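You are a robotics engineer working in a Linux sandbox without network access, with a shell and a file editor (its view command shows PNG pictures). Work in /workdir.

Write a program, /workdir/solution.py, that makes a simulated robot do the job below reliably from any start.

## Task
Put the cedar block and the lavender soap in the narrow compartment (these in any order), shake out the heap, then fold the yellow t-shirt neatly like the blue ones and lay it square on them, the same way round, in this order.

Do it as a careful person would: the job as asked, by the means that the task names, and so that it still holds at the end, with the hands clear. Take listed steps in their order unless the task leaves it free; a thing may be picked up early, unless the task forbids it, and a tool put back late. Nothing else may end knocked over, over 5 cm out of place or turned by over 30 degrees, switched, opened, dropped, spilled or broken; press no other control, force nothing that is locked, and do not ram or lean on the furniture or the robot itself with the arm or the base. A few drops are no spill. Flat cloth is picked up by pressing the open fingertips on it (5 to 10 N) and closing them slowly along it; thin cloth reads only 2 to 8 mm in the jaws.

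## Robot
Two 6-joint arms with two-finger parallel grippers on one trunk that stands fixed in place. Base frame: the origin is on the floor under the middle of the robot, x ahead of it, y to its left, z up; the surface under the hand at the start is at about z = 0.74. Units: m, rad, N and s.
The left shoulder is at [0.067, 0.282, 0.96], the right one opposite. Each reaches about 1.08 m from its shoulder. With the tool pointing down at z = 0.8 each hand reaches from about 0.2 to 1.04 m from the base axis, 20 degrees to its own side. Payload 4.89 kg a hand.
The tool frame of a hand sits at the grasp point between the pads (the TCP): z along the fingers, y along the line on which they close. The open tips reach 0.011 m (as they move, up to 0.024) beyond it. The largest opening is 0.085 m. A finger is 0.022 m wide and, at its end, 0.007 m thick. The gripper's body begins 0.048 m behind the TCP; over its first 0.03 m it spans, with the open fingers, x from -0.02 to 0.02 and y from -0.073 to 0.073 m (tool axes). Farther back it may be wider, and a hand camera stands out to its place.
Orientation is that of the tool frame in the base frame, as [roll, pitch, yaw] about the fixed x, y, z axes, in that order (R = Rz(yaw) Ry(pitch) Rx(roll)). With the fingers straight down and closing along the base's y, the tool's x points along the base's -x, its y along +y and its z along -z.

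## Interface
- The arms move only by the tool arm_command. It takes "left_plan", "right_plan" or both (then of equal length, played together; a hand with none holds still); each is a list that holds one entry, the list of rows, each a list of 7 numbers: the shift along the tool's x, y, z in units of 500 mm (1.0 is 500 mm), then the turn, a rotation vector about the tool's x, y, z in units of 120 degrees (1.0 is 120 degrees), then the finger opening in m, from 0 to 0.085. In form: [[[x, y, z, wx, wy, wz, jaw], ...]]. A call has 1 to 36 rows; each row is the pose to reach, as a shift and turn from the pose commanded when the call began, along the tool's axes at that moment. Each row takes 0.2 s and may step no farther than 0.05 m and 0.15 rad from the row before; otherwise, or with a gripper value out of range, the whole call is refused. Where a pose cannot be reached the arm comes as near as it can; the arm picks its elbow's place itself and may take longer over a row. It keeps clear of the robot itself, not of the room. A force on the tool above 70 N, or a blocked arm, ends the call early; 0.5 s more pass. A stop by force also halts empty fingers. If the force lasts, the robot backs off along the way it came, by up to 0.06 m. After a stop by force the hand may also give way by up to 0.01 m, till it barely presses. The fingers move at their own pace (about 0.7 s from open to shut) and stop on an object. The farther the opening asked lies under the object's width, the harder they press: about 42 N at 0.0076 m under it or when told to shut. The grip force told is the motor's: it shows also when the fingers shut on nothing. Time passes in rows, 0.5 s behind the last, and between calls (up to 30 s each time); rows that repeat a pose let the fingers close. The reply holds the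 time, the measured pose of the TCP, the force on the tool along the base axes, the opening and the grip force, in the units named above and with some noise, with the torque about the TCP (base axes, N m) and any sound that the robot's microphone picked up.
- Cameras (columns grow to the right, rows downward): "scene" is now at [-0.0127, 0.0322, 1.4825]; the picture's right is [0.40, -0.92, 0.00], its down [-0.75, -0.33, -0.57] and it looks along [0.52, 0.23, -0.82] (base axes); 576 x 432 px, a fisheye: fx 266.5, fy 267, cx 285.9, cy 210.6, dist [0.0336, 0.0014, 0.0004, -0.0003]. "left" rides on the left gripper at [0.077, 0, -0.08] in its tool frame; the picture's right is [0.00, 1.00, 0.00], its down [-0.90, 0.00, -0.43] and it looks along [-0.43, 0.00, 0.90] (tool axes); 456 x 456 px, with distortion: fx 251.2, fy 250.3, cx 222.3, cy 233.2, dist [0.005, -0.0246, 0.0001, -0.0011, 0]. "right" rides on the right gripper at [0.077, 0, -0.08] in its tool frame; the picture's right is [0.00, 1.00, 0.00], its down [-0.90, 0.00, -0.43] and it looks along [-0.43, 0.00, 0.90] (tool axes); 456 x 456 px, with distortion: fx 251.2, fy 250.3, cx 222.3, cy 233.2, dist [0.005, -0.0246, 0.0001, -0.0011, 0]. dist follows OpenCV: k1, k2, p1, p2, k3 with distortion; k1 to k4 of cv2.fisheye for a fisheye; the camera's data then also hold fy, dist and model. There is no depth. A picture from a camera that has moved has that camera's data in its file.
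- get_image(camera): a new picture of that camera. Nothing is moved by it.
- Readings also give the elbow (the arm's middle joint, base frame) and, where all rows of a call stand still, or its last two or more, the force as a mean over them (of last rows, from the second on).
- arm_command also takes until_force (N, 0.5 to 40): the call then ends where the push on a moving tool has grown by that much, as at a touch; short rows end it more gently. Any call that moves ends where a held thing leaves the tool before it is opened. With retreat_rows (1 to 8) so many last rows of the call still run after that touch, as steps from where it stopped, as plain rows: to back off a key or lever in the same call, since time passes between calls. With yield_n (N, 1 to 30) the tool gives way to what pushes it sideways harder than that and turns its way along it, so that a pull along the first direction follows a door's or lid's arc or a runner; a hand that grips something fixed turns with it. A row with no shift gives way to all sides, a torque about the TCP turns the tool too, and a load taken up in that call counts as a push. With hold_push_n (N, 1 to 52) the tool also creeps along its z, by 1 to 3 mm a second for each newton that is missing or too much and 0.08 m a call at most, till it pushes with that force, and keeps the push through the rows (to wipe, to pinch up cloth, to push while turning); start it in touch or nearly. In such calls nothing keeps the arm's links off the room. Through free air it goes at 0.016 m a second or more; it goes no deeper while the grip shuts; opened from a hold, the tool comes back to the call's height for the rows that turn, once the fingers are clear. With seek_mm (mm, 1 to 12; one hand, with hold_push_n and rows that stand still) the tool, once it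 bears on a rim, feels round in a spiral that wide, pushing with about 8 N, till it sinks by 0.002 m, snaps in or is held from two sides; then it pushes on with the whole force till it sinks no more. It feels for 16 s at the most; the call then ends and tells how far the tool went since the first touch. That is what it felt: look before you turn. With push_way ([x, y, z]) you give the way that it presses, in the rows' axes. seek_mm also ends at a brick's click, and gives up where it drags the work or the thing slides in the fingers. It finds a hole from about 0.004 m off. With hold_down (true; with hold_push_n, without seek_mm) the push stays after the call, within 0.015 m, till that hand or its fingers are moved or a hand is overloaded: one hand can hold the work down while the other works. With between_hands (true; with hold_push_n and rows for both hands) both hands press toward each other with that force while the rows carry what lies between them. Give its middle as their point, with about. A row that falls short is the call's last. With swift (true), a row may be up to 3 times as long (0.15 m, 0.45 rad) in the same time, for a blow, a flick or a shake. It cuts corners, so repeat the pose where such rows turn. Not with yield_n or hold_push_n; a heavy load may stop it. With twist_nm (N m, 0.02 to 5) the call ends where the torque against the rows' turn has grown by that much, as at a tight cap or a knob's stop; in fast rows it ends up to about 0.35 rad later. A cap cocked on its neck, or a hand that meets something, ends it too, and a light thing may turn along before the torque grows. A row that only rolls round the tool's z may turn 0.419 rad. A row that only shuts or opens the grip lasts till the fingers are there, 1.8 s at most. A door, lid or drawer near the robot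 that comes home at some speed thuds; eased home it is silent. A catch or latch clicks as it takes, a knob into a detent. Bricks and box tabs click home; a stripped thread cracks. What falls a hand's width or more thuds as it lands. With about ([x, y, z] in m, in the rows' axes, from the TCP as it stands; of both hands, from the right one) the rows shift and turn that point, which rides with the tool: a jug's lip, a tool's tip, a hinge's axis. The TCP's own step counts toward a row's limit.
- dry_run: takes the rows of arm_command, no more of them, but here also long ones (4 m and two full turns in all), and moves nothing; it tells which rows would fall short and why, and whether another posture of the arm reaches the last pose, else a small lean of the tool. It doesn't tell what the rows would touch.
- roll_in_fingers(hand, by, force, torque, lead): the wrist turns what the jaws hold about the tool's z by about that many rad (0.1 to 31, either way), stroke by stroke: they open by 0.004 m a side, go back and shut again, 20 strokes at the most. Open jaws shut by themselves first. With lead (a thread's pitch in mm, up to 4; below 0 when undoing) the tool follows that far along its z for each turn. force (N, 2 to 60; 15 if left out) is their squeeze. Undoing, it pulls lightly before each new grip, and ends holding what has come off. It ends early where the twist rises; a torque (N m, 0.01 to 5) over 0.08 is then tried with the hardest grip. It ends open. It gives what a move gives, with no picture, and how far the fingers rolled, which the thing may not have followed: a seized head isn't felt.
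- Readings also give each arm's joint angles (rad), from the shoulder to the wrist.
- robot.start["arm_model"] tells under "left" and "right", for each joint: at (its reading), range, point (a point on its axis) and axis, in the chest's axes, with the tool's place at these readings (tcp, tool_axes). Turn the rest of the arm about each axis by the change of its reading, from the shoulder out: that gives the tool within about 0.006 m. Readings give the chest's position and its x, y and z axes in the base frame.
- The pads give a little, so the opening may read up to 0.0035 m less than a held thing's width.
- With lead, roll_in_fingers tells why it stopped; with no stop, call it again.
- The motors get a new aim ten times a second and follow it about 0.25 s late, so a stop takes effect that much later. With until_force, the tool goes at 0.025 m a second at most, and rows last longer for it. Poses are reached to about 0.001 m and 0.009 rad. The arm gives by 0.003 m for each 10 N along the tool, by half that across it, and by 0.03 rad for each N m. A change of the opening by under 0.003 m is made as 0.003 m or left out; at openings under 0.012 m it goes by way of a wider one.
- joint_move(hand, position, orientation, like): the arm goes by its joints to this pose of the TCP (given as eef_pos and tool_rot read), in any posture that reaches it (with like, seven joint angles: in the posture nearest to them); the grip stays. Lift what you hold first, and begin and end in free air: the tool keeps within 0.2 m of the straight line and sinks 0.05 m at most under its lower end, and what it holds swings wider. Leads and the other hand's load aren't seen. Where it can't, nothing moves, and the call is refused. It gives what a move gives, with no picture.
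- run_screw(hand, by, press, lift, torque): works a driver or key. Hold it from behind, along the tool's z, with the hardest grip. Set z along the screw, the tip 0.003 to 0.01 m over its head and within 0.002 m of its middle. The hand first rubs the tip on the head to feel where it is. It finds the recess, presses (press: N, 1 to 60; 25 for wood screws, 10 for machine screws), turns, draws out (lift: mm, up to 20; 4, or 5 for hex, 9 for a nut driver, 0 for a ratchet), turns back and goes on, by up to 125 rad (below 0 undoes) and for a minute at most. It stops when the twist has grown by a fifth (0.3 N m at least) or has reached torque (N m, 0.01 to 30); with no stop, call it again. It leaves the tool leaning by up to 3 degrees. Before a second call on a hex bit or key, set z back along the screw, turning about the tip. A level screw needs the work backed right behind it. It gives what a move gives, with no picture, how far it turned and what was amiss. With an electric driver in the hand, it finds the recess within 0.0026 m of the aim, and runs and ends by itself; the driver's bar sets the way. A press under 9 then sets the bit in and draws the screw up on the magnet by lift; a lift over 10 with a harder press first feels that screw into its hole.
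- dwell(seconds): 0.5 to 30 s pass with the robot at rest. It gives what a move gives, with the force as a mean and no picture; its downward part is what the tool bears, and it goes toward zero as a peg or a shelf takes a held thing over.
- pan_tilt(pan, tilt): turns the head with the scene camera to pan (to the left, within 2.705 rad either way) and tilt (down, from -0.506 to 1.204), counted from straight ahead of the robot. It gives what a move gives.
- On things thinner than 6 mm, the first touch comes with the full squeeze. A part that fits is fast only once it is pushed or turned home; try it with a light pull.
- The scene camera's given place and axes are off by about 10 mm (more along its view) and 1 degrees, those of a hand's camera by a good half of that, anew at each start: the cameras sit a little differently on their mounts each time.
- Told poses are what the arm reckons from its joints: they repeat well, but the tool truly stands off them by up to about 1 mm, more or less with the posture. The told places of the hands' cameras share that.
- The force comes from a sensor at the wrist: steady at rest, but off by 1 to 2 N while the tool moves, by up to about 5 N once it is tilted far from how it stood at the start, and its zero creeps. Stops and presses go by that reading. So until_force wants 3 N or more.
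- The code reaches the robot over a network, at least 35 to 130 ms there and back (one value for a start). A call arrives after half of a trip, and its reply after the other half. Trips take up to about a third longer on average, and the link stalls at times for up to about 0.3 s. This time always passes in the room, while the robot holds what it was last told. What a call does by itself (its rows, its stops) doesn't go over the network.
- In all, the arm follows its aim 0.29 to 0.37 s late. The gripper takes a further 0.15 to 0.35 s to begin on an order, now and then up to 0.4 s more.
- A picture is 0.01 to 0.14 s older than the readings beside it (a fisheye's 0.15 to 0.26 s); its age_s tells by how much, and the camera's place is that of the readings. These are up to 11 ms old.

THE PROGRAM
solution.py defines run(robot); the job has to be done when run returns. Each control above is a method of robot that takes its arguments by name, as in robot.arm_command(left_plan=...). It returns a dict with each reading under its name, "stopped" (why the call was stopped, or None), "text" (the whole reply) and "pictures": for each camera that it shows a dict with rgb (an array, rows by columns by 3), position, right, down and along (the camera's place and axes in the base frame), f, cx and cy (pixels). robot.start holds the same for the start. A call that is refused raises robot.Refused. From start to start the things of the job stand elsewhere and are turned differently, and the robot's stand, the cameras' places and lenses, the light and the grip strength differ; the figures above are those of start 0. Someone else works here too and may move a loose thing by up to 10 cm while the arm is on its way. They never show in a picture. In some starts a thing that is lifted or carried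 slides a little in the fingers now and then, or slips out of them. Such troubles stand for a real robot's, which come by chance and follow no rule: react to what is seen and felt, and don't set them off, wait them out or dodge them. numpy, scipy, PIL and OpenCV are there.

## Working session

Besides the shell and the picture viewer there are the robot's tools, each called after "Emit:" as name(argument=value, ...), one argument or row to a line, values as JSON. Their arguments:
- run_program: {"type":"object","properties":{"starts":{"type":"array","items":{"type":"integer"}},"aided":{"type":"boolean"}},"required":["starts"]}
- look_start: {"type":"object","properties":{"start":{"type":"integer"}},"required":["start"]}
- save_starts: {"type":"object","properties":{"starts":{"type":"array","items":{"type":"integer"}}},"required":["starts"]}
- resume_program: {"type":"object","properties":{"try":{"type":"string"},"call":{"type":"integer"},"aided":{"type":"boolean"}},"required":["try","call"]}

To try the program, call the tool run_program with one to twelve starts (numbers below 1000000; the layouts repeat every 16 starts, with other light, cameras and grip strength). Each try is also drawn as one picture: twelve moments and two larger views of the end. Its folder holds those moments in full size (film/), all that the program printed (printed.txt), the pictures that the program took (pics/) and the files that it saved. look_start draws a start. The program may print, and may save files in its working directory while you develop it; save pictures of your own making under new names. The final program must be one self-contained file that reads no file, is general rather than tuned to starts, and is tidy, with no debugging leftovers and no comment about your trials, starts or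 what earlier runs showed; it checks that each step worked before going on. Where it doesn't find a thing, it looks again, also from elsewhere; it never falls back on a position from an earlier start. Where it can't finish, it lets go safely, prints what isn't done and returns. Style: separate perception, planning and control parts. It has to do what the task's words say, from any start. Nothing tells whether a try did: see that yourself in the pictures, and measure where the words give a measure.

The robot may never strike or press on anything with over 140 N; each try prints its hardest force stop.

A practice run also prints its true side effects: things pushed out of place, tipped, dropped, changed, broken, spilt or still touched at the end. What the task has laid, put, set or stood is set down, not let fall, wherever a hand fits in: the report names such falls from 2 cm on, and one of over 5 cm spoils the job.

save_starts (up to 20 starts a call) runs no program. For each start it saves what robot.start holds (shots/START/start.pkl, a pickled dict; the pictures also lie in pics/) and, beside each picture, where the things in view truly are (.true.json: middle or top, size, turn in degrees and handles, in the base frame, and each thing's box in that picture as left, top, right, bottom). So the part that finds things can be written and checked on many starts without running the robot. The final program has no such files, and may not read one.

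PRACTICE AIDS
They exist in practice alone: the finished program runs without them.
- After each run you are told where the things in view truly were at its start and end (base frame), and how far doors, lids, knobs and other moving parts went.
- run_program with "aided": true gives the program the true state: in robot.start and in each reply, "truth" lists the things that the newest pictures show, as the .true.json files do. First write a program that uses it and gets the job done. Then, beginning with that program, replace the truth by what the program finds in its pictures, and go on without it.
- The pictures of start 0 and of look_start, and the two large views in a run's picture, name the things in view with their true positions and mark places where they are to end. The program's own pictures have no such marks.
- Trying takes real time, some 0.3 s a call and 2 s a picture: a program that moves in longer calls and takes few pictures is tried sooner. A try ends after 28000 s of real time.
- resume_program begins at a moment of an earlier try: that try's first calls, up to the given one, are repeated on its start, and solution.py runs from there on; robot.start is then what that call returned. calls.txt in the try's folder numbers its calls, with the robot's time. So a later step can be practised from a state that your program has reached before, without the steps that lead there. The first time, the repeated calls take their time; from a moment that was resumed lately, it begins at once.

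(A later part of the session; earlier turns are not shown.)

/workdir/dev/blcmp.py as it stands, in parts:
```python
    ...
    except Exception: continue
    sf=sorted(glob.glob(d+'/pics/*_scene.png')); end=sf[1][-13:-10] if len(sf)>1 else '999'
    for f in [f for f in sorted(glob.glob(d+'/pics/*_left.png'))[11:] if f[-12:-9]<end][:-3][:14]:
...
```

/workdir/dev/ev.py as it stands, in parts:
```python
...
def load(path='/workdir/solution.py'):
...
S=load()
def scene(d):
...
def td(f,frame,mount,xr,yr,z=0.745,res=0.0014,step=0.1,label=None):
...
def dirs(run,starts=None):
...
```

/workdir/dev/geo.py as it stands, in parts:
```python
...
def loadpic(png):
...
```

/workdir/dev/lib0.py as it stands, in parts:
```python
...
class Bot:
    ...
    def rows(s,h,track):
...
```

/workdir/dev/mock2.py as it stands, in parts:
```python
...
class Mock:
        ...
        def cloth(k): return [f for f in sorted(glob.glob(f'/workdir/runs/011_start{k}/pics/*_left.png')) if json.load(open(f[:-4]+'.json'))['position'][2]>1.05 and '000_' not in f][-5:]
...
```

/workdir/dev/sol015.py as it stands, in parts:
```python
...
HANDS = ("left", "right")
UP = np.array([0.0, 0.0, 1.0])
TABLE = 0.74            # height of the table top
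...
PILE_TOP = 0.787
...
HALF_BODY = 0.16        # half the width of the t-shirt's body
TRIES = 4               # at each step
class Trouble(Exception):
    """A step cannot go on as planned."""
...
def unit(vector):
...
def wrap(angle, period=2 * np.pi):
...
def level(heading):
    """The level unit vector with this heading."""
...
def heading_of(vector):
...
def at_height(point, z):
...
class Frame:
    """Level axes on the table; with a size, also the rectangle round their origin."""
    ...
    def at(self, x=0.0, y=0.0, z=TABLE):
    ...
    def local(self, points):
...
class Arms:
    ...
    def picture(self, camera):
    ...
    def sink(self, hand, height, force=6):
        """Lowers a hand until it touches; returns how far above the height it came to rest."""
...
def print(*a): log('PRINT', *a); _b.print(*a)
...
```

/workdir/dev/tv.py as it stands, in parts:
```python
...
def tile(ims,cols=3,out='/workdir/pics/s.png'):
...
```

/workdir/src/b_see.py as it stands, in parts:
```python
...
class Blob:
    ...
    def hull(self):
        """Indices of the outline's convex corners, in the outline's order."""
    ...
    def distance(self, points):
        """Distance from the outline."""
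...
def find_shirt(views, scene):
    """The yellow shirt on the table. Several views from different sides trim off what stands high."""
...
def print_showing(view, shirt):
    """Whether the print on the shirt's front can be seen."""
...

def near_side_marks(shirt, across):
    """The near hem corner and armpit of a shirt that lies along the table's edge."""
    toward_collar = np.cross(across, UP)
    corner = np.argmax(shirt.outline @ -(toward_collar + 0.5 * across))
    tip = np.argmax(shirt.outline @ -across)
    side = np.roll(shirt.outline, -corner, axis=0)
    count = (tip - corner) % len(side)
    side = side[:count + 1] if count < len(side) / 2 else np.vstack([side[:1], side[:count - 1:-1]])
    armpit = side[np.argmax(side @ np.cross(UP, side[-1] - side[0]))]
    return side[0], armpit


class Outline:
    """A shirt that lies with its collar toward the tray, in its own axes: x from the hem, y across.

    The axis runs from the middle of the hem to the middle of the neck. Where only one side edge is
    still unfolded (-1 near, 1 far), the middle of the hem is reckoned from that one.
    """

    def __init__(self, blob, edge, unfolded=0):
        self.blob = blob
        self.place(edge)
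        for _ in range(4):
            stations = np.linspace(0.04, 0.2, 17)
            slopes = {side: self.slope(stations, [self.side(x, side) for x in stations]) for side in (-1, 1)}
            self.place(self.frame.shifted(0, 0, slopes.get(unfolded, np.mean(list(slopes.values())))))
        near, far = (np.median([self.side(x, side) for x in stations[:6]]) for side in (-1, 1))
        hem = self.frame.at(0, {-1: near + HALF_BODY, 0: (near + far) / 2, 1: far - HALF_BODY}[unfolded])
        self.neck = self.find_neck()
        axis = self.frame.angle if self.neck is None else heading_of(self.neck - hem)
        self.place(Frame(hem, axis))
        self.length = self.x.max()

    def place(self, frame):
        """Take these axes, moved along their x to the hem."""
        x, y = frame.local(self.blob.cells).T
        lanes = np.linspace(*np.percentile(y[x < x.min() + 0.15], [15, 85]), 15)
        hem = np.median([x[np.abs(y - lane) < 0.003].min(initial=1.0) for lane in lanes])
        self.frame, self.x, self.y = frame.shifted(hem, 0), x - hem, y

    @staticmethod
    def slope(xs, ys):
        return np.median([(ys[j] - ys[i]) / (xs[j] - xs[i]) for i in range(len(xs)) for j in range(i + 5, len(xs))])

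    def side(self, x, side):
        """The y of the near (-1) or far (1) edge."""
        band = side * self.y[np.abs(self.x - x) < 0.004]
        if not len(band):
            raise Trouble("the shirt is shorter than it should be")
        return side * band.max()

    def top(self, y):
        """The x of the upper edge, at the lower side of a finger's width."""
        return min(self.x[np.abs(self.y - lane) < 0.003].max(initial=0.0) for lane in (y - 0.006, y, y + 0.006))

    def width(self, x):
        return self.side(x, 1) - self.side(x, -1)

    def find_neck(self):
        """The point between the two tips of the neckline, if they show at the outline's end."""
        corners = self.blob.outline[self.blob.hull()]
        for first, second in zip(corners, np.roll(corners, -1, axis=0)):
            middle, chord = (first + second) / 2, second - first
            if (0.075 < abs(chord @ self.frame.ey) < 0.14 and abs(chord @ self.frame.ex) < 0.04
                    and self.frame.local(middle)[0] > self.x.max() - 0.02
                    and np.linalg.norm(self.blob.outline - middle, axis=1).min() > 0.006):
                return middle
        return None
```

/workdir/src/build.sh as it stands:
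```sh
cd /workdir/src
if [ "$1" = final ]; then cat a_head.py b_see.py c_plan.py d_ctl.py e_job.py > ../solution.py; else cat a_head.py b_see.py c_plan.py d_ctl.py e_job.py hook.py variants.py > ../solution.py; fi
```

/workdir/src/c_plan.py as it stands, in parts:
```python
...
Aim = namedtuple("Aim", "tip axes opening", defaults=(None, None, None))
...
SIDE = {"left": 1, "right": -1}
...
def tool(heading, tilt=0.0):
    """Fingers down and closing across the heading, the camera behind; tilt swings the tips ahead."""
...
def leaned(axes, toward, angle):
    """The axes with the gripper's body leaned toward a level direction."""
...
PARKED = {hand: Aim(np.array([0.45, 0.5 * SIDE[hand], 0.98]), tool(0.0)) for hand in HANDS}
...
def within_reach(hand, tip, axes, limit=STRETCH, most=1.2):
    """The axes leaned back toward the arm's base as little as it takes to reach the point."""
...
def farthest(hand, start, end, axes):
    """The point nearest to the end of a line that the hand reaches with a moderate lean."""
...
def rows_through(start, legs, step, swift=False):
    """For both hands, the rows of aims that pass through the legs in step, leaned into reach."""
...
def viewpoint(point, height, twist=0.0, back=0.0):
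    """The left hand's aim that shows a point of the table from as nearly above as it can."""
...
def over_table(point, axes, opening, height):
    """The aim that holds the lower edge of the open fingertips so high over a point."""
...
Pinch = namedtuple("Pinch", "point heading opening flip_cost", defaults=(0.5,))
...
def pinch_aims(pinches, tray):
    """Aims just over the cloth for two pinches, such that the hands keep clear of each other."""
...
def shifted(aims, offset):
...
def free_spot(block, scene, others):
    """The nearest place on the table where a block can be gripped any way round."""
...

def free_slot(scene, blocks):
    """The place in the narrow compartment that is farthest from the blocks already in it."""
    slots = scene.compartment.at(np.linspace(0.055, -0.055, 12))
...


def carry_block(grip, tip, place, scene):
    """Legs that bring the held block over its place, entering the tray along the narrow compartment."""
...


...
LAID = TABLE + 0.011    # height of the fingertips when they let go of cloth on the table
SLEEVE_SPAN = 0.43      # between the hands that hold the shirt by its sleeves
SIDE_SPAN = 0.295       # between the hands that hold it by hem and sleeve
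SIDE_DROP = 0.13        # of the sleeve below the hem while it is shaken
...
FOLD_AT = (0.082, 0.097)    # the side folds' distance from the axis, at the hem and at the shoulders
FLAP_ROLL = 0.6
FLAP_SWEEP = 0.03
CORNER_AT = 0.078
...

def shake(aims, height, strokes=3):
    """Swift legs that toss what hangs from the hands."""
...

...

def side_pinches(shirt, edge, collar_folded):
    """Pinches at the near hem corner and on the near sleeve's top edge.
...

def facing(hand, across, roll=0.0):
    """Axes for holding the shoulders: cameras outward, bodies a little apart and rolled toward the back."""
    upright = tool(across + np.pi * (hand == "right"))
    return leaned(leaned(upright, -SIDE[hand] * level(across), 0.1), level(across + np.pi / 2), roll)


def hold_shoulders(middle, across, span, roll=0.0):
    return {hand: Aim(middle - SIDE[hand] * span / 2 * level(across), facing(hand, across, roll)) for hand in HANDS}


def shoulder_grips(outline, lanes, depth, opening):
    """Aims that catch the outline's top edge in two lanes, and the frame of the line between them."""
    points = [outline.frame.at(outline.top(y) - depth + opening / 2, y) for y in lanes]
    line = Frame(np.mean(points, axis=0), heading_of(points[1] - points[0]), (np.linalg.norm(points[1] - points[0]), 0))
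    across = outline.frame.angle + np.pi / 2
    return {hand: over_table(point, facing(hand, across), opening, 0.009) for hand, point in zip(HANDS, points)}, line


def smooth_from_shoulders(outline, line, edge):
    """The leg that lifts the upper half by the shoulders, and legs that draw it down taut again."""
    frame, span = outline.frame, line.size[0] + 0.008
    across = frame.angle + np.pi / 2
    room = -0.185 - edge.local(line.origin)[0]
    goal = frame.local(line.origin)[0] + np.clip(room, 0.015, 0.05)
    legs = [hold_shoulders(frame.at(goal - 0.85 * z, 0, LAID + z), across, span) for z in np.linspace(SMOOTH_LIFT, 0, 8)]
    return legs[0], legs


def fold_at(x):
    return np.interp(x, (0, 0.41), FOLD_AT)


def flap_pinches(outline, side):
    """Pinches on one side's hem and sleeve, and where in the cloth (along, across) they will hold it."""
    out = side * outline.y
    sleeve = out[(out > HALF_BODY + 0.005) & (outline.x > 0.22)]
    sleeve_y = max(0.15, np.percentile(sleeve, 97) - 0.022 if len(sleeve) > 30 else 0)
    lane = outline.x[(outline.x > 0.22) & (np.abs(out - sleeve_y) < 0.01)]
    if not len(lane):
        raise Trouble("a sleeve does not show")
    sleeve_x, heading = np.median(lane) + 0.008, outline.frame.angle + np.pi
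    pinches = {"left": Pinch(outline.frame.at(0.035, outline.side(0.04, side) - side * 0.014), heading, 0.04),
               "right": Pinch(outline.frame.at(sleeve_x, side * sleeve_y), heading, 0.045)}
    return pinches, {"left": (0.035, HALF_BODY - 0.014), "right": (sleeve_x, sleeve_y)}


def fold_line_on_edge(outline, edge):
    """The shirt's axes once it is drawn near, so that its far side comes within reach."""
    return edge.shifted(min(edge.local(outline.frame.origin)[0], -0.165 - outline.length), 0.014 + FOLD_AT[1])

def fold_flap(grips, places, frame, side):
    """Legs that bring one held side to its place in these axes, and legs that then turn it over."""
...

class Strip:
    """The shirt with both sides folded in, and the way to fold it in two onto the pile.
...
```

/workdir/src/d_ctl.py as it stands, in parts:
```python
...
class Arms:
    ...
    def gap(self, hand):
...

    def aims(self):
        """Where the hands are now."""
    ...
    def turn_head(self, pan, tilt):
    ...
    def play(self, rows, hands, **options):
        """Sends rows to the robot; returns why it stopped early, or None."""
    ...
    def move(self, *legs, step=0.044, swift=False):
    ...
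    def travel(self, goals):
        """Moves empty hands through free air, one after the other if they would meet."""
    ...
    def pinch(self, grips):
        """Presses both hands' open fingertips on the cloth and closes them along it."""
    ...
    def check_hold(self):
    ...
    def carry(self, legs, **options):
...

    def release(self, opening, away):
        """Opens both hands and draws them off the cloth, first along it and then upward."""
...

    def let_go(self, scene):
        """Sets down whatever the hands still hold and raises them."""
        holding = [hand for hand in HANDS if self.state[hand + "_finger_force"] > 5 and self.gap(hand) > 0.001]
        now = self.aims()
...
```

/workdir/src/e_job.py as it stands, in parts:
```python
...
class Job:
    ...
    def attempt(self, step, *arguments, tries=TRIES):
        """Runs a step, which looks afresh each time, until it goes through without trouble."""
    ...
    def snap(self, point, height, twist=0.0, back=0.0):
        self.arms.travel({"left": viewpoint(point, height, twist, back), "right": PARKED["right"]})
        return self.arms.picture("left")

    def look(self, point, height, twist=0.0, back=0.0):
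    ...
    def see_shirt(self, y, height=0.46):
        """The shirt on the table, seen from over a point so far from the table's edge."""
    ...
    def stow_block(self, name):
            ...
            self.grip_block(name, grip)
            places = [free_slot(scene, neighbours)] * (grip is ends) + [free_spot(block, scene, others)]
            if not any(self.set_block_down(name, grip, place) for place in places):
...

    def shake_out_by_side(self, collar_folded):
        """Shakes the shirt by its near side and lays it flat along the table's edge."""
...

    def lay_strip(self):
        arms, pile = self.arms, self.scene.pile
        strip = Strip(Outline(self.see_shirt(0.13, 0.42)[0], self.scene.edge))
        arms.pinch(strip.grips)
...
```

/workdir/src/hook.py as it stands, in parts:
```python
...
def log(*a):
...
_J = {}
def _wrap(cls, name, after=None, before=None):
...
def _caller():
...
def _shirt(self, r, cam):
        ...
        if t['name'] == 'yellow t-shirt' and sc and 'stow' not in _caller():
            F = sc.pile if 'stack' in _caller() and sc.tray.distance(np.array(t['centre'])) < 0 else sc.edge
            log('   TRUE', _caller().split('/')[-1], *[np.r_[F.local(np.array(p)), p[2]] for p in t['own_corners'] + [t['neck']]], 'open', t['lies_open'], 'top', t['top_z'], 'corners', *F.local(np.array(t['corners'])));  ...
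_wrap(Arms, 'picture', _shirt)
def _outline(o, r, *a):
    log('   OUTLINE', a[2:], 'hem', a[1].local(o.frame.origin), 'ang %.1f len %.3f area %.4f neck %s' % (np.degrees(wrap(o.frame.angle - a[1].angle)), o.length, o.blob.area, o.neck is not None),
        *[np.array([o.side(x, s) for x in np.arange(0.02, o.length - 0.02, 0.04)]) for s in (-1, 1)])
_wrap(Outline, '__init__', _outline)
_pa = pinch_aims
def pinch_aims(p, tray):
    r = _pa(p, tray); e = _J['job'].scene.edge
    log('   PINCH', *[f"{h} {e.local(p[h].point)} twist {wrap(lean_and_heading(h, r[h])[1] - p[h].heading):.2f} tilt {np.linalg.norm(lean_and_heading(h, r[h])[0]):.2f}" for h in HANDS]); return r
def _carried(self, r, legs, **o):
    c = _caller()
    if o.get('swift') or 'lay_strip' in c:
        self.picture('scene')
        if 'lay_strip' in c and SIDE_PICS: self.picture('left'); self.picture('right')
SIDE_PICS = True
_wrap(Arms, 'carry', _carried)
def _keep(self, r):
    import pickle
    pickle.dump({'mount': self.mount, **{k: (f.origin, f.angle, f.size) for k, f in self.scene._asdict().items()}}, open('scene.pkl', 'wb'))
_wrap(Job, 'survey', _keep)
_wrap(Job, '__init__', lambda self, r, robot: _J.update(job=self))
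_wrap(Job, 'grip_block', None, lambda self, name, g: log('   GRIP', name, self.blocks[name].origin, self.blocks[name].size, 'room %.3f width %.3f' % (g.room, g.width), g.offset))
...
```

View /workdir/pics/s.png

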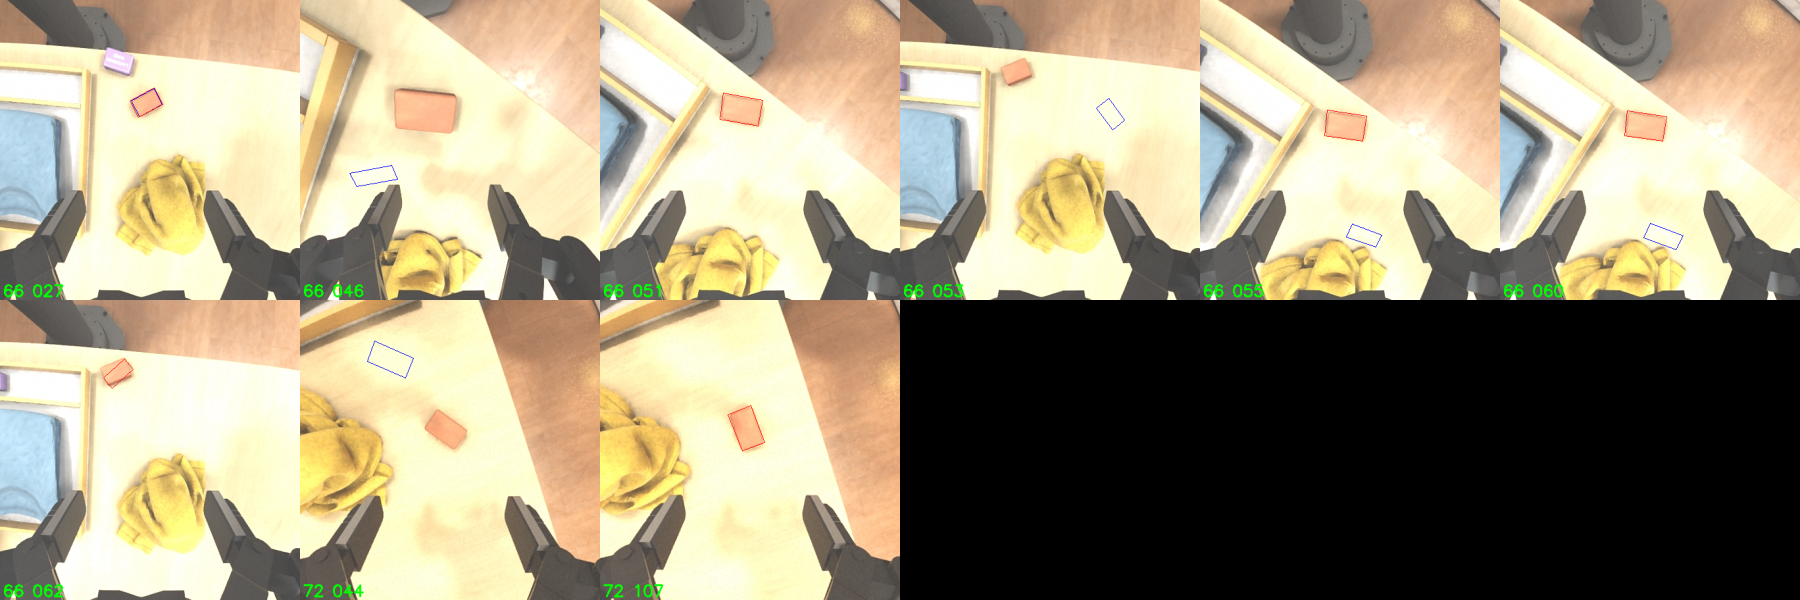

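```bash
cd /workdir/src; python - <<'EOF'
import re
s=open('b_see.py').read()
i=s.index('def near_side_marks')
s=s[:i]+'''class Outline:
    """A shirt that lies with its collar end toward the tray, in its own axes: x from the hem, y across."""

    def __init__(self, blob, edge):
        self.blob = blob
        self.place(edge)
        for _ in range(3):      # the hem and the sides next to it stand at right angles
            points = self.frame.local(blob.outline) @ [1, 1j]
            chords = (np.roll(points, 4) - np.roll(points, -4))[points.real < 0.12]
            self.place(self.frame.shifted(0, 0, np.angle(np.sum(chords ** 4)) / 4))
        self.neck = self.find_neck()

    def place(self, frame):
        """Takes these axes, moved along their x to the hem."""
        x, y = frame.local(self.blob.cells).T
        lanes = np.linspace(*np.percentile(y[x < x.min() + 0.15], [15, 85]), 15)
        hem = np.median([x[np.abs(y - lane) < 0.003].min(initial=1.0) for lane in lanes])
        self.frame, self.x, self.y = frame.shifted(hem, 0), x - hem, y
        self.length = self.x.max()

    def centre_on_neck(self, unfolded):
        """Lays the x axis through the middles of neck and hem, the latter reckoned from the unfolded sides."""
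        hem = self.frame.at(0, np.mean([self.flank(side) - side * HALF_BODY for side in unfolded]))
        self.place(Frame(hem, self.frame.angle if self.neck is None else heading_of(self.neck - hem)))
        return self

    def centre_on_sides(self):
        """Lays the x axis midway between the two sides."""
        stations = np.linspace(0.04, self.length - 0.06, 20)
        slope, offset = np.polyfit(stations, [(self.side(x, -1) + self.side(x, 1)) / 2 for x in stations], 1)
        self.place(self.frame.shifted(0, offset, np.arctan(slope)))
        return self

    def side(self, x, side):
        """The y of the near (-1) or far (1) edge."""
        band = side * self.y[np.abs(self.x - x) < 0.004]
        if not len(band):
            raise Trouble("the shirt is shorter than it should be")
        return side * band.max()

    def flank(self, side):
        """The y of a side next to the hem."""
        return np.median([self.side(x, side) for x in np.linspace(0.04, 0.1, 7)])

    def lane(self, y, beyond=0.0):
        """The x of the cells at this y."""
        cells = self.x[(np.abs(self.y - y) < 0.003) & (self.x > beyond)]
        if not len(cells):
            raise Trouble("a part of the shirt does not show")
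        return cells

    def top(self, y):
        """The x of the upper edge, at the lower side of a finger's width."""
        return min(self.lane(y + aside).max() for aside in (-0.006, 0, 0.006))

    def width(self, x):
        return self.side(x, 1) - self.side(x, -1)

    def find_neck(self):
        """The point between the two tips of the neckline, if they show at the outline's end."""
        corners = self.blob.outline[self.blob.hull()]
        for first, second in zip(corners, np.roll(corners, -1, axis=0)):
            middle, chord = (first + second) / 2, second - first
            if (0.075 < abs(chord @ self.frame.ey) < 0.14 and abs(chord @ self.frame.ex) < 0.04
                    and self.frame.local(middle)[0] > self.length - 0.025
                    and np.linalg.norm(self.blob.outline - middle, axis=1).min() > 0.006):
                return middle
        return None


def near_shoulder_width(shirt, frame):
    """From the neckline's near tip to the near edge, in a shirt that lies roughly along these axes."""
    x, y = frame.local(shirt.cells).T
    tip = np.argmax(np.where(y < 0.014, x, -np.inf))
    return y[tip] - np.median([y[np.abs(x - x[tip] + down) < 0.003].min(initial=y[tip]) for down in (0.05, 0.06, 0.07)])


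'''
open('b_see.py','w').write(s)

s=open('c_plan.py').read()
a=s.index('SIDE_SPAN ='); b=s.index('def shake(')
s=s[:a]+'''SIDE_DROP = 0.13        # of the sleeve below the hem while the shirt is shaken by its side
SIDE_RISE = 0.055       # of the sleeve above the hem while it is laid down
SIDE_LEAD = 0.1
UNTWIST = 2.5
TIP_HOLD = False
FOLD_AT = (0.086, 0.106)    # where the sides are turned, from the axis: at the hem and at the shoulders
SHOULDER = 0.04         # from the neckline's tip to the fold beside it
FLAP_ROLL = 0.6
FLAP_SWEEP = 0.03
CORNER_OPENING = 0.044
CORNER_DEPTH = 0.032
LAY_ROLL = 0.6
LAY_DRAG = 0.133


'''+s[b:]
a=s.index('def side_pinches'); b=s.index('def facing')
s=s[:a]+'''def hem_pinch(outline, side):
    """A pinch on one side as near to the hem as that side lies straight."""
    flank = outline.flank(side)
    x = next(x for x in np.arange(0.03, 0.1, 0.005) if side * (flank - outline.side(x - 0.008, side)) < 0.012)
    return Pinch(outline.frame.at(x, outline.side(x, side) - side * 0.012), outline.frame.angle + np.pi, 0.04, 9)


def side_pinches(outline, collar_folded):
    """Pinches at the near hem corner and on the near sleeve's top edge.

    While the collar part lies folded back over the body, that edge is turned toward the hem.
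    """
    tip = outline.y[outline.x > 0.12].min()
    y = max(outline.flank(-1) - 0.035, tip + 0.012)
    lane = outline.lane(y, 0.12)
    point = outline.frame.at(min(lane.min() + 0.013, lane.mean()) if collar_folded else max(lane.max() - 0.013, lane.mean()), y)
    if collar_folded and TIP_HOLD:
        point = outline.frame.at(outline.lane(tip + 0.012, 0.12).mean(), tip + 0.008)
    return {"left": hem_pinch(outline, -1), "right": Pinch(point, outline.frame.angle + np.pi, 0.032, 9)}


def side_axes(edge, collar_folded):
    """The hands' axes while they hold the near side. A sleeve that lay turned over is turned back."""
    return {"left": tool(edge.angle + np.pi - 0.58), "right": tool(edge.angle + np.pi - 0.18 - UNTWIST * collar_folded)}


def hang_by_side(axes, edge):
    """The leg that holds up the near side slack, the hem higher so that the collar part falls open."""
    tips = {"left": edge.at(-0.47, 0.02, 1.165 + SIDE_DROP), "right": edge.at(-0.26, 0.02, 1.165)}
    return {hand: Aim(tips[hand], within_reach(hand, tips[hand] + 0.1 * UP, axes[hand], 0.805), 0.0) for hand in HANDS}


def lay_from_side(axes, span, edge):
    """Legs that carry the shirt out over the table and draw it down flat toward the near edge."""
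    x, height = -0.55, TABLE + 0.3
    out = edge.local(farthest("left", edge.at(x, 0.03, height), edge.at(x, 0.41, height), axes["left"]))[1]
    home = max(0.04, out - 0.33)

    def both(y, z, rise, lead):
        run = np.sqrt(span ** 2 - rise ** 2 - lead ** 2)
        return {"left": Aim(edge.at(x, y, z), axes["left"]),
                "right": Aim(edge.at(x + run, y + lead, z + rise), axes["right"])}

    # The far sleeve hangs lowest: it must be on its way toward the edge when it meets the table.
    legs = [both(0.1, height + 0.15, SIDE_RISE, 0)]
    legs += [both(out, height + 0.13 * share, SIDE_RISE, SIDE_LEAD * share) for share in (1, 1, 1, 0.75, 0.5, 0.25)]
    return legs + [both(home + (out - home) * aloft, LAID + (height - LAID) * aloft, SIDE_RISE * aloft,
                        (0.045 - home) * (1 - aloft)) for aloft in np.linspace(1, 0, 11)]


'''+s[b:]
a=s.index('def facing'); b=s.index('def fold_at')
s=s[:a]+s[b:]
s=s.replace('''    lane = outline.x[(outline.x > 0.22) & (np.abs(out - sleeve_y) < 0.01)]
    if not len(lane):
        raise Trouble("a sleeve does not show")
    sleeve_x, heading = np.median(lane) + 0.008, outline.frame.angle + np.pi
    pinches = {"left": Pinch(outline.frame.at(0.035, outline.side(0.04, side) - side * 0.014), heading, 0.04),
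               "right": Pinch(outline.frame.at(sleeve_x, side * sleeve_y), heading, 0.045)}
    return pinches, {"left": (0.035, HALF_BODY - 0.014), "right": (sleeve_x, sleeve_y)}
''','''    sleeve_x = np.median(outline.lane(side * sleeve_y, 0.22)) + 0.008
    pinches = {"left": hem_pinch(outline, side)._replace(flip_cost=0.5),
               "right": Pinch(outline.frame.at(sleeve_x, side * sleeve_y), outline.frame.angle + np.pi, SLEEVE_OPENING)}
    hem_x = outline.frame.local(pinches["left"].point)[0]
    return pinches, {"left": (hem_x, HALF_BODY - 0.012), "right": (sleeve_x, sleeve_y)}
''').replace("np.percentile(sleeve, 97) - 0.022 if","np.percentile(sleeve, 97) - SLEEVE_DEPTH if").replace("FLAP_ROLL = 0.6\n","SLEEVE_OPENING = 0.045\nSLEEVE_DEPTH = 0.022\nFLAP_ROLL = 0.6\n")
s=s.replace("0.014 + FOLD_AT[1])","0.008 + FOLD_AT[1])")
a=s.index('class Strip')
s=s[:a]+'''def facing(hand, across, roll=0.0):
    """Axes for holding the shoulders: cameras outward, bodies a little apart and rolled toward the back."""
    upright = tool(across + np.pi * (hand == "right"))
    return leaned(leaned(upright, -SIDE[hand] * level(across), 0.1), level(across + np.pi / 2), roll)


class Strip:
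    """The shirt with both sides folded in, and the way to fold it in two onto the pile.

    The hands take it by its upper corners and let it hang. They draw its lower half over the pile
    from the far end to the near one, and turn the upper half back, which brings the front on top.
    """

    def __init__(self, outline):
        self.frame = outline.frame
        self.across = outline.frame.angle + np.pi / 2
        lanes = [outline.side(outline.length - 0.06, side) - side * 0.014 for side in (-1, 1)]
        self.held = {hand: (outline.top(y) - CORNER_DEPTH, y) for hand, y in zip(HANDS, lanes)}
        self.hanging = np.mean([x for x, _ in self.held.values()])
        self.grips = {hand: over_table(self.frame.at(x + CORNER_OPENING / 2, y), facing(hand, self.across), CORNER_OPENING, 0.009)
                      for hand, (x, y) in self.held.items()}

    def hold(self, middle, across, upright=1.0, roll=0.0):
        """The leg that holds the corners square about a point, the cloth hanging (1) or lying (0)."""
        along = unit(upright * UP + (1 - upright) * level(across + np.pi / 2))
        return {hand: Aim(middle + 1.02 * y * level(across) + (x - self.hanging) * along, facing(hand, across, roll))
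                for hand, (x, y) in self.held.items()}

    def hang(self, pile):
        height = PILE_TOP + self.hanging + 0.07
        lifted, over = self.frame.at(self.hanging - 0.05, 0, height), pile.at(0, pile.size[1] / 2, height)
        legs = [shifted({hand: grip._replace(opening=None) for hand, grip in self.grips.items()}, 0.03 * UP),
                self.hold(at_height(lifted, 1.0), self.across)]
        legs += [self.hold(lifted + share * (over - lifted), self.across + share * wrap(pile.angle - self.across))
                 for share in np.linspace(0, 1, 15)]
        return legs + legs[-1:] * 5

    def lay_lower_half(self, pile):
        half = pile.size[1] / 2
        path = np.linspace((half, self.hanging + 0.07), (0.38 - self.hanging - half - LAY_DRAG, 0.19), 17)
        return [self.hold(pile.at(0, y, PILE_TOP + height), pile.angle) for y, height in path]

    def lay_upper_half(self, pile):
        path = [(-0.47, 0.2), (-0.26, 0.203), (-0.05, 0.202), (0.155, 0.194), (0.335, 0.181), (0.515, 0.161),
                (0.67, 0.137), (0.8, 0.108), (0.9, 0.079), (0.97, 0.05), (1.0, 0.024)]
        half, end = pile.size[1] / 2, 2 * pile.size[1] / 2 + 0.002 - CORNER_DEPTH
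        return [self.hold(pile.at(0, share * end - half, PILE_TOP + height), pile.angle, 1 - max(share, 0), LAY_ROLL * max(share, 0))
                for share, height in path]


'''
open('c_plan.py','w').write(s)

s=open('d_ctl.py').read()
s=s.replace('''    def aims(self):''','''    def holds(self, hand):
        return self.state[hand + "_finger_force"] > 5 and self.gap(hand) > 0.001

    def aims(self):''')
s=s.replace('''[hand for hand in HANDS if self.state[hand + "_finger_force"] > 5 and self.gap(hand) > 0.001]''','''[hand for hand in HANDS if self.holds(hand)]''')
a=s.index('    def release'); b=s.index('    def let_go')
s=s[:a]+'''    def draw_taut(self, hand, way):
        """Moves one hand along a way until the cloth between the two pulls; returns their distance."""
        now = self.aims()
        stopped = self.play(rows_through(now, [{hand: Aim(now[hand].tip + way)}], 0.005), [hand], until_force=3)
        if stopped and "left the tool" in stopped:
            raise Trouble(stopped)
        self.check_hold()
        return np.linalg.norm(self.aims()["left"].tip - self.aims()["right"].tip)

    def release(self, opening, away, hands=HANDS):
        """Opens hands and draws them off the cloth, first along it and then upward."""
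        self.move({hand: Aim(self.aims()[hand].tip + 0.004 * UP, None, opening) for hand in hands})
        now = {hand: self.aims()[hand] for hand in hands}
        self.move(shifted(now, away), shifted(now, away + 0.08 * UP))

'''+s[b:]
open('d_ctl.py','w').write(s)

s=open('e_job.py').read()
s=s.replace('''        self.arms.travel({"left": viewpoint(point, height, twist, back), "right": PARKED["right"]})
''','''        aside = {} if self.arms.holds("right") else {"right": PARKED["right"]}
        self.arms.travel({"left": viewpoint(point, height, twist, back), **aside})
''')
s=s.replace('''            places = [free_slot(scene, neighbours)] * (grip is ends) + [free_spot(block, scene, others)]''','''            places = slots(scene, neighbours) * (grip is ends) + [free_spot(block, scene, others)]''')
a=s.index('    def shake_out_by_side'); b=s.index('    def lay_strip')
s=s[:a]+'''    def shake_out_by_side(self):
        """Shakes the shirt by its near side and lays it flat along the table's edge."""
        arms, edge = self.arms, self.scene.edge
        shirt, view = self.see_shirt(0.2, 0.48)
        if shirt.area < 0.07:
            raise Trouble("the shirt has not come open")
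        outline = Outline(shirt, edge)
        collar_folded = print_showing(view, shirt)
        arms.pinch(pinch_aims(side_pinches(outline, collar_folded), self.scene.tray))
        axes = side_axes(edge, collar_folded)
        arms.carry([shifted(arms.aims(), 0.08 * UP), hang_by_side(axes, edge)])
        span = arms.draw_taut("right", 0.11 * edge.ex)
        arms.carry(shake(arms.aims(), 0.1), swift=True)
        arms.carry(lay_from_side(axes, span, edge))
        arms.release(0.045, -0.02 * edge.ey + 0.008 * UP)

    def lies_flat(self):
        shirt, view = self.see_shirt(0.2)
        outline = Outline(shirt, self.scene.edge)
        return (outline.neck is not None and outline.length > 0.385 and outline.width(0.12) > 0.27
                and not print_showing(view, shirt))

    def shake_out(self):
        self.arms.turn_head(0.05, 0.7)
        self.attempt(self.shake_out_heap)
        for _ in range(TRIES):
            self.attempt(self.shake_out_by_side)
            if self.lies_flat():
                return
        raise Trouble("the shirt does not lie flat")

    def turn_side_over(self, outline, frame, side):
        """Turns the near (-1) or the far (1) side, with its sleeve, onto the back, and keeps hold of it."""
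        arms = self.arms
        pinches, places = flap_pinches(outline, side)
        grips = pinch_aims(pinches, self.scene.tray)
        draw, over = fold_flap(grips, places, frame, side)
        arms.pinch(grips)
        arms.carry([shifted(arms.aims(), 0.015 * UP)] + draw, step=0.025)
        arms.carry(over)

    def fold_near_side(self):
        """Draws the shirt to the table's edge, folds its near side, and trims that fold at the shoulder."""
        arms, edge = self.arms, self.scene.edge
        outline = Outline(self.see_shirt(0.2, 0.44)[0], edge).centre_on_neck((-1, 1))
        frame = fold_line_on_edge(outline, edge)
        self.turn_side_over(outline, frame, -1)
        away = FLAP_SWEEP * frame.ey + 0.008 * UP
        arms.release(0.04, away, ["left"])
        shirt = find_shirt([self.look(frame.at(0.3, -0.12), 0.36)], self.scene)
        excess = near_shoulder_width(shirt, frame) - SHOULDER if shirt else 0
        print("excess", excess)
        if excess > 0.002:
            sleeve = arms.aims()["right"].tip
            pulled = sleeve + min(2 * excess, 0.07) * frame.ey
            arms.move({"right": Aim((sleeve + pulled) / 2 + 0.012 * UP)}, {"right": Aim(pulled)}, step=0.015)
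        arms.release(0.04, away, ["right"])

    def fold_far_side(self):
        outline = Outline(self.see_shirt(0.15, 0.44)[0], self.scene.edge).centre_on_neck((1,))
        self.turn_side_over(outline, outline.frame, 1)
        self.arms.release(0.04, -FLAP_SWEEP * outline.frame.ey + 0.008 * UP)

    def fold_sides(self):
        self.attempt(self.fold_near_side)
        self.attempt(self.fold_far_side)

'''+s[b:]
s=s.replace("Strip(Outline(self.see_shirt(0.13, 0.42)[0], self.scene.edge))","Strip(Outline(self.see_shirt(0.13, 0.42)[0], self.scene.edge).centre_on_sides())")
open('e_job.py','w').write(s)

s=open('c_plan.py').read()
a=s.index('def free_slot'); b=s.index('def carry_block')
s=s[:a]+'''def slots(scene, blocks):
    """The places at the two ends of the narrow compartment, the one farther from other blocks first."""
    inside = [block for block in blocks if scene.compartment.distance(block.origin) < 0]
    ends = [Frame(scene.compartment.at(x), scene.tray.angle) for x in (0.055, -0.055)]
    return sorted(ends, key=lambda end: -min((block.distance(end.origin) for block in inside), default=0))


'''+s[b:]
open('c_plan.py','w').write(s)
EOF
cat ../dev/mock2.py
```

```text
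"""kinematic stand-in that replays real pictures, chosen by the calling step"""
import sys,glob,pickle,json,os,traceback,time,numpy as np
sys.path.insert(0,'/workdir/dev')
from scipy.spatial.transform import Rotation as Rot
import lib0,geo
os.makedirs('/tmp/mock',exist_ok=True); os.chdir('/tmp/mock')
class Mock:
    class Refused(Exception): pass
    def __init__(s,k,ns):
        s.k=k; s.ns=ns; s.start=pickle.load(open(f'/workdir/shots/{k}/start.pkl','rb'))
        s.start['truth']=json.load(open(f'/workdir/shots/{k}/pics/000_scene.true.json'))['things']
        s.st=dict(s.start); s.n=0; s.sv=[geo.loadpic(f) for f in sorted(glob.glob(f'/workdir/runs/012_start{k+16}/pics/*_left.png'))]
        s.start['pictures']['left']=s.sv[0]; s.i=0; s.c=0
        def cloth(k): return [f for f in sorted(glob.glob(f'/workdir/runs/011_start{k}/pics/*_left.png')) if json.load(open(f[:-4]+'.json'))['position'][2]>1.05 and '000_' not in f][-5:]
        s.own=[f for f in sorted(glob.glob(f'/workdir/runs/011_start{k}/pics/*_left.png')) if json.load(open(f[:-4]+'.json'))['position'][2]>1.1 and '000_' not in f][:1]
        s.cl=[geo.loadpic(f) for f in cloth(1)]
    def moved(s,p):
        """a picture of layout 1 carried over to this layout's table edge"""
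        E={1:(-0.232,0.02)}; o,ex,ey=geo.trayframe(1); a1=np.arctan2(ex[1],ex[0])+0.02; o1=np.r_[o+ey*(-0.232+0.008),0]
        e=s.ns['_J']['job'].scene.edge; R=Rot.from_euler('z',e.angle-a1).as_matrix()
        return {**p,'position':e.origin+R@(p['position']-o1),**{k:R@p[k] for k in ('right','down','along')}}
    def arm_command(s,**k):
        s.n+=1; where=[f.name for f in traceback.extract_stack() if hasattr(s.ns['Job'],f.name) or f.name=='run'][-1]
        for h in ('left','right'):
            if h+'_plan' not in k: continue
            rows=k[h+'_plan'][0]; assert 1<=len(rows)<=36; json.dumps(k)
            p0=np.array(s.st[h+'_eef_pos']); R0=Rot.from_euler('xyz',s.st[h+'_tool_rot']).as_matrix(); pp,RR=p0,R0
            m=3 if k.get('swift') else 1; worst=0; j=0; low=9
            for r in rows:
                p=p0+R0@np.array(r[:3])*0.5; R=R0@Rot.from_rotvec(np.array(r[3:6])*np.radians(120)).as_matrix()
                assert np.linalg.norm(p-pp)<=0.05*m+1e-9 and Rot.from_matrix(RR.T@R).magnitude()<=0.15*m+1e-9 and 0<=r[6]<=0.085,(where,h,r)
                st,j6,_=lib0.posture(h,p,R); worst=max(worst,st); j=max(j,abs(j6)); pp,RR=p,R; low=min(low,(p+R@[0.077,0,-0.088])[2])
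            if worst>0.814 or j>2.95 or low<0.772: print('  !!',where,h,'reach %.3f j6 %.2f cam %.3f'%(worst,j,low))
            s.st[h+'_eef_pos']=list(pp); s.st[h+'_tool_rot']=list(Rot.from_matrix(RR).as_euler('xyz'))
            s.st[h+'_finger_gap']=max(0.003,rows[-1][6]) if not(where=='grip_block' and rows[-1][6]<0.04 and len(rows)==1) else rows[-1][6]+0.015
        s.st['clock']+=0.2*len(rows)+0.5
        return dict(s.st)
    def get_image(s,camera):
        st=[f.name for f in traceback.extract_stack()]; J=s.ns['_J']['job']
        if camera!='left': p=s.start['pictures'][camera]
        elif 'see_pile' in st or sys._getframe(4).f_locals.get('what')=='the tray': p=s.sv[4]
        elif 'survey' in st and 'seek' in st: p=s.sv[1]
        elif 'survey' in st: s.i+=1; p=s.sv[s.i]
        elif 'grip_block' in st: p={**s.sv[6],'rgb':s.sv[6]['rgb']*0}
        elif 'stow_blocks' in st: p=s.sv[6]
        elif 'shake_out_heap' in st: s.c+=1; p=s.sv[7+s.c%2]
        elif 'shake_out_by_side' in st: p=geo.loadpic(s.own[0])
        elif 'fold_side' in st: s.i+=1; p=s.moved(s.cl[1 if s.i==8 else 2])
        elif 'lies_flat' in st or 'smooth_shoulders' in st: p=s.moved(s.cl[1])
        elif 'lay_strip' in st: p=s.moved(s.cl[3])
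        else: p=s.moved(s.cl[4])
        return {**s.st,'pictures':{camera:p}}
    def pan_tilt(s,pan,tilt): return dict(s.st)
for k in map(int,sys.argv[1:]):
    ns={}; exec(open('/workdir/solution.py').read(),ns); t=time.time()
    if os.path.exists('log.txt'): os.remove('log.txt')
    mb=ns['Job'].measure_block; done={}
    sd=ns['Job'].set_block_down
    def setd(j,name,grip,place):
        r=sd(j,name,grip,place); done[name]=ns['Frame'](place.origin,place.angle,(0.05,0.033)); return r
    def meas(j,name):
        b=mb(j,name); j.blocks.update(done); return j.blocks[name]
    ns['Job'].set_block_down=setd; ns['Job'].measure_block=meas
    m=Mock(k,ns); print('==',k); ns['run'](m); print('  clock',round(m.st['clock']),'calls',m.n,'cpu',round(time.time()-t))
    os.system(f"cp log.txt log{k}.txt; grep -E 'PINCH|GRIP' log.txt")
```

```bash
cd /workdir/dev; python - <<'EOF'
s=open('mock2.py').read()
a=s.index("        def cloth(k)"); b=s.index("    def arm_command")
s=s[:a]+'''        s.cl={k:geo.loadpic(f'/workdir/runs/015_start65/pics/{n}_left.png') for k,n in dict(B='081',flat='099',half='113',strip='127',end='149').items()}
        s.sc=pickle.load(open('/workdir/runs/015_start65/scene.pkl','rb'))
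    def moved(s,p,name='edge'):
        o1,a1,_=s.sc[name]; J=s.ns['_J']['job']; e=getattr(J.scene,name); R=Rot.from_euler('z',e.angle-a1).as_matrix()
        v=s.ns['View'](p,s.sc['mount']); ax=R@v.axes@Rot.from_rotvec(-J.mount[3:]).as_matrix()
        return {**p,'position':e.origin+R@(v.position-o1)-ax@J.mount[:3],'right':ax[:,0],'down':ax[:,1],'along':ax[:,2]}
'''+s[b:]
a=s.index("        elif 'shake_out_by_side' in st"); b=s.index("        return {**s.st,'pictures'")
s=s[:a]+'''        elif 'shake_out_by_side' in st: p=s.moved(s.cl['B'])
        elif 'fold_near_side' in st: p=s.moved(s.cl['flat' if 'see_shirt' in st else 'half'])
        elif 'fold_far_side' in st: p=s.moved(s.cl['half'])
        elif 'lies_flat' in st: p=s.moved(s.cl['flat'])
        elif 'lay_strip' in st: p=s.moved(s.cl['strip'])
        else: p=s.moved(s.cl['end'],'pile')
'''+s[b:]
s=s.replace("        s.st['clock']+=","            s.st[h+'_finger_force']=40*(rows[-1][6]<0.001)\n        s.st['clock']+=")
open('mock2.py','w').write(s)
s=open('../src/hook.py').read()
a=s.index('def _outline'); b=s.index('_pa = pinch_aims')
s=s[:a]+'''def _outline(o, r, *a):
    e = _J['job'].scene.edge
    log('   OUTLINE', _caller().split('/')[-1], 'hem', e.local(o.frame.origin), 'ang %.1f len %.3f area %.4f neck %s' % (np.degrees(wrap(o.frame.angle - e.angle)), o.length, o.blob.area, o.neck is not None and o.frame.local(o.neck)),
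        *[np.array([o.side(x, s) for x in np.arange(0.02, o.length - 0.02, 0.04)]) for s in (-1, 1)])
_wrap(Outline, '__init__', _outline); _wrap(Outline, 'centre_on_neck', _outline); _wrap(Outline, 'centre_on_sides', _outline)
_wrap(Arms, 'draw_taut', lambda self, r, *a: log('   SPAN %.3f' % r))
PAT = False
def _stacked(self, r):
    p, arms = self.scene.pile, self.arms
    for x in (-0.07, 0.07): self.look(p.at(x, 0), 0.3)
    if PAT:
        for x, y in ((0, -0.085), (-0.055, -0.085), (0.055, -0.085), (0, 0.0)):
            arms.move({'left': Aim(p.at(x, y, 0.85), tool(p.angle + np.pi), 0.0)})
            log('   PAT', arms.sink('left', 0.78, 8) + 0.78)
            arms.move({'left': Aim(p.at(x, y, 0.85))})
        for x in (-0.07, 0.07): self.look(p.at(x, 0), 0.3)
    self.look(p.origin, 0.4)
    arms.travel(PARKED)
_wrap(Job, 'stack', _stacked)
'''+s[b:]
s=s.replace("        if 'lay_strip' in c and SIDE_PICS: self.picture('left'); self.picture('right')\nSIDE_PICS = True\n","")
s=s.replace("F = sc.pile if 'stack' in _caller() and sc.tray.distance(np.array(t['centre'])) < 0 else sc.edge","F = sc.pile if sc.tray.distance(np.array(t['centre'])) < 0 else sc.edge")
open('../src/hook.py','w').write(s)
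EOF
cat > ../src/variants.py <<'EOF'
T=dict(TIP_HOLD=True); H=dict(TIP_HOLD=True, UNTWIST=1.3); SM=dict(SLEEVE_OPENING=0.036, SLEEVE_DEPTH=0.012)
VARIANTS = {0: dict(PAT=True), 1: T, 2: {**H, **SM}, 3: {**T, 'PAT': True}, 4: {}, 6: SM, 7: H, 8: {**T, **SM}, 9: dict(UNTWIST=1.3), 10: {**H, 'PAT': True}, 12: dict(UNTWIST=1.3, **SM), 13: T, 14: {}}
EOF
bash ../src/build.sh; python mock2.py 0 4 8 13 2>&1 | cut -c1-200
cat > pin.py <<'EOF'
"""pin.py RUNS: side pinches on all pictures taken for the side shake"""
from ev import *
S.TIP_HOLD=False; ims=[]
for run in sys.argv[1:]:
  for s,d in dirs(run):
    m,sc=scene(d); fs=sorted(glob.glob(d+'/pics/*_left.png')); sf=sorted(glob.glob(d+'/pics/*_scene.png'))
    if len(sf)<3: continue
    ps=[(f,loadpic(f)) for f in fs if f[-12:-9]>sf[1][-13:-10]]
    hi=[f for f,p in ps if p['along'][2]<-0.8 and p['position'][2]>1.09 and sc.edge.local(p['position'])[0]<-0.2]
    if not hi: continue
    f=hi[0]; v=view(f,m); b=S.find_shirt([v],sc); xr,yr,res=(-0.6,-0.12),(-0.03,0.5),0.0017
    a=td(f,sc.edge,m,xr,yr,res=res,step=0); px=lambda p:(int((sc.edge.local(p)[0]-xr[0])/res),int((yr[1]-sc.edge.local(p)[1])/res))
    try:
        o=S.Outline(b,sc.edge); cf=S.print_showing(v,b)
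        cv2.line(a,px(o.frame.at(0,o.flank(-1))),px(o.frame.at(0.25,o.flank(-1))),(0,0,255),1)
        for S.TIP_HOLD,col in ((False,(255,0,0)),(True,(0,160,0))):
            for p in S.side_pinches(o,cf).values(): cv2.line(a,px(p.point+S.level(p.heading+np.pi/2)*p.opening/2),px(p.point-S.level(p.heading+np.pi/2)*p.opening/2),col,2)
        cv2.putText(a,str(cf),(4,14),0,0.5,(255,0,0),1)
    except S.Trouble as t: print(s,t)
    ims.append(a)
tile(ims,6)
EOF
python pin.py 014 015
```

```text
   GRIP lavender soap [0.545 0.067 0.   ] [0.054 0.036] room 0.029 width 0.054 [-0.  0.  0.]
   GRIP cedar block [0.618 0.112 0.   ] [0.05  0.032] room 0.097 width 0.050 [-0.  0.  0.]
   PINCH left [-0.462  0.219] twist -0.00 tilt 0.00 right [-0.285  0.336] twist 0.00 tilt 0.00
   PINCH left [-0.474  0.164] twist 0.00 tilt 0.00 right [-0.263  0.077] twist -0.00 tilt 0.00
   PINCH left [-0.549  0.057] twist 0.00 tilt 0.00 right [-0.267  0.069] twist -0.00 tilt 0.00
   PINCH left [-0.575  0.26 ] twist 0.00 tilt 0.00 right [-0.289  0.334] twist -0.00 tilt 0.00
   GRIP lavender soap [0.656 0.116 0.   ] [0.054 0.035] room 0.009 width 0.054 [-0.  0.  0.]
   GRIP cedar block [0.781 0.162 0.   ] [0.05  0.033] room 0.008 width 0.050 [-0.  0.  0.]
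   PINCH left [-0.435  0.195] twist 0.00 tilt 0.00 right [-0.246  0.289] twist 0.00 tilt 0.00
   PINCH left [-0.474  0.164] twist -0.00 tilt 0.00 right [-0.263  0.077] twist 0.00 tilt 0.00
   PINCH left [-0.549  0.057] twist -0.00 tilt 0.00 right [-0.267  0.069] twist 0.00 tilt 0.00
   PINCH left [-0.575  0.26 ] twist -0.40 tilt 0.70 right [-0.289  0.334] twist 0.00 tilt 0.20
   GRIP lavender soap [0.594 0.217 0.   ] [0.054 0.036] room 0.011 width 0.054 [-0.  0.  0.]
   GRIP cedar block [0.68  0.297 0.   ] [0.05  0.033] room 0.057 width 0.050 [-0.  0.  0.]
   PINCH left [-0.356  0.238] twist 0.00 tilt 0.00 right [-0.171  0.341] twist -0.00 tilt 0.00
   PINCH left [-0.474  0.164] twist 0.00 tilt 0.00 right [-0.263  0.077] twist -0.00 tilt 0.00
   PINCH left [-0.549  0.057] twist -0.00 tilt 0.00 right [-0.264  0.059] twist -0.00 tilt 0.05
   PINCH left [-0.575  0.26 ] twist 0.00 tilt 0.15 right [-0.289  0.344] twist -0.00 tilt 0.20
   GRIP lavender soap [0.655 0.097 0.   ] [0.054 0.034] room 0.034 width 0.034 [-0. -0.  0.]
   GRIP lavender soap [0.708 0.073 0.   ] [0.05  0.033] room 0.021 width 0.050 [ 0. -0.  0.]
   GRIP cedar block [0.708 0.157 0.   ] [0.051 0.033] room 0.089 width 0.051 [-0. -0.  0.]
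   PINCH left [-0.392  0.267] twist 0.10 tilt 0.30 right [-0.2    0.347] twist 0.00 tilt 0.00
   PINCH left [-0.474  0.164] twist 0.00 tilt 0.00 right [-0.263  0.077] twist 0.00 tilt 0.00
   PINCH left [-0.549  0.057] twist 0.00 tilt 0.00 right [-0.267  0.069] twist -0.00 tilt 0.00
   PINCH left [-0.575  0.26 ] twist -0.40 tilt 0.65 right [-0.289  0.334] twist -0.00 tilt 0.20
== 0
excess 9.020562075079397e-17
Edges: [-0.106  0.082 -0.116  0.108]
Done.
  clock 230 calls 110 cpu 9
== 4
excess -0.003999999999999941
Edges: [-0.106  0.082 -0.116  0.108]
Done.
  clock 206 calls 96 cpu 10
== 8
excess -0.003999999999999976
Edges: [-0.106  0.082 -0.116  0.108]
Done.
  clock 210 calls 97 cpu 11
== 13
excess 0.0020000000000000642
Edges: [-0.106  0.082 -0.116  0.108]
Done.
  clock 229 calls 106 cpu 11
```

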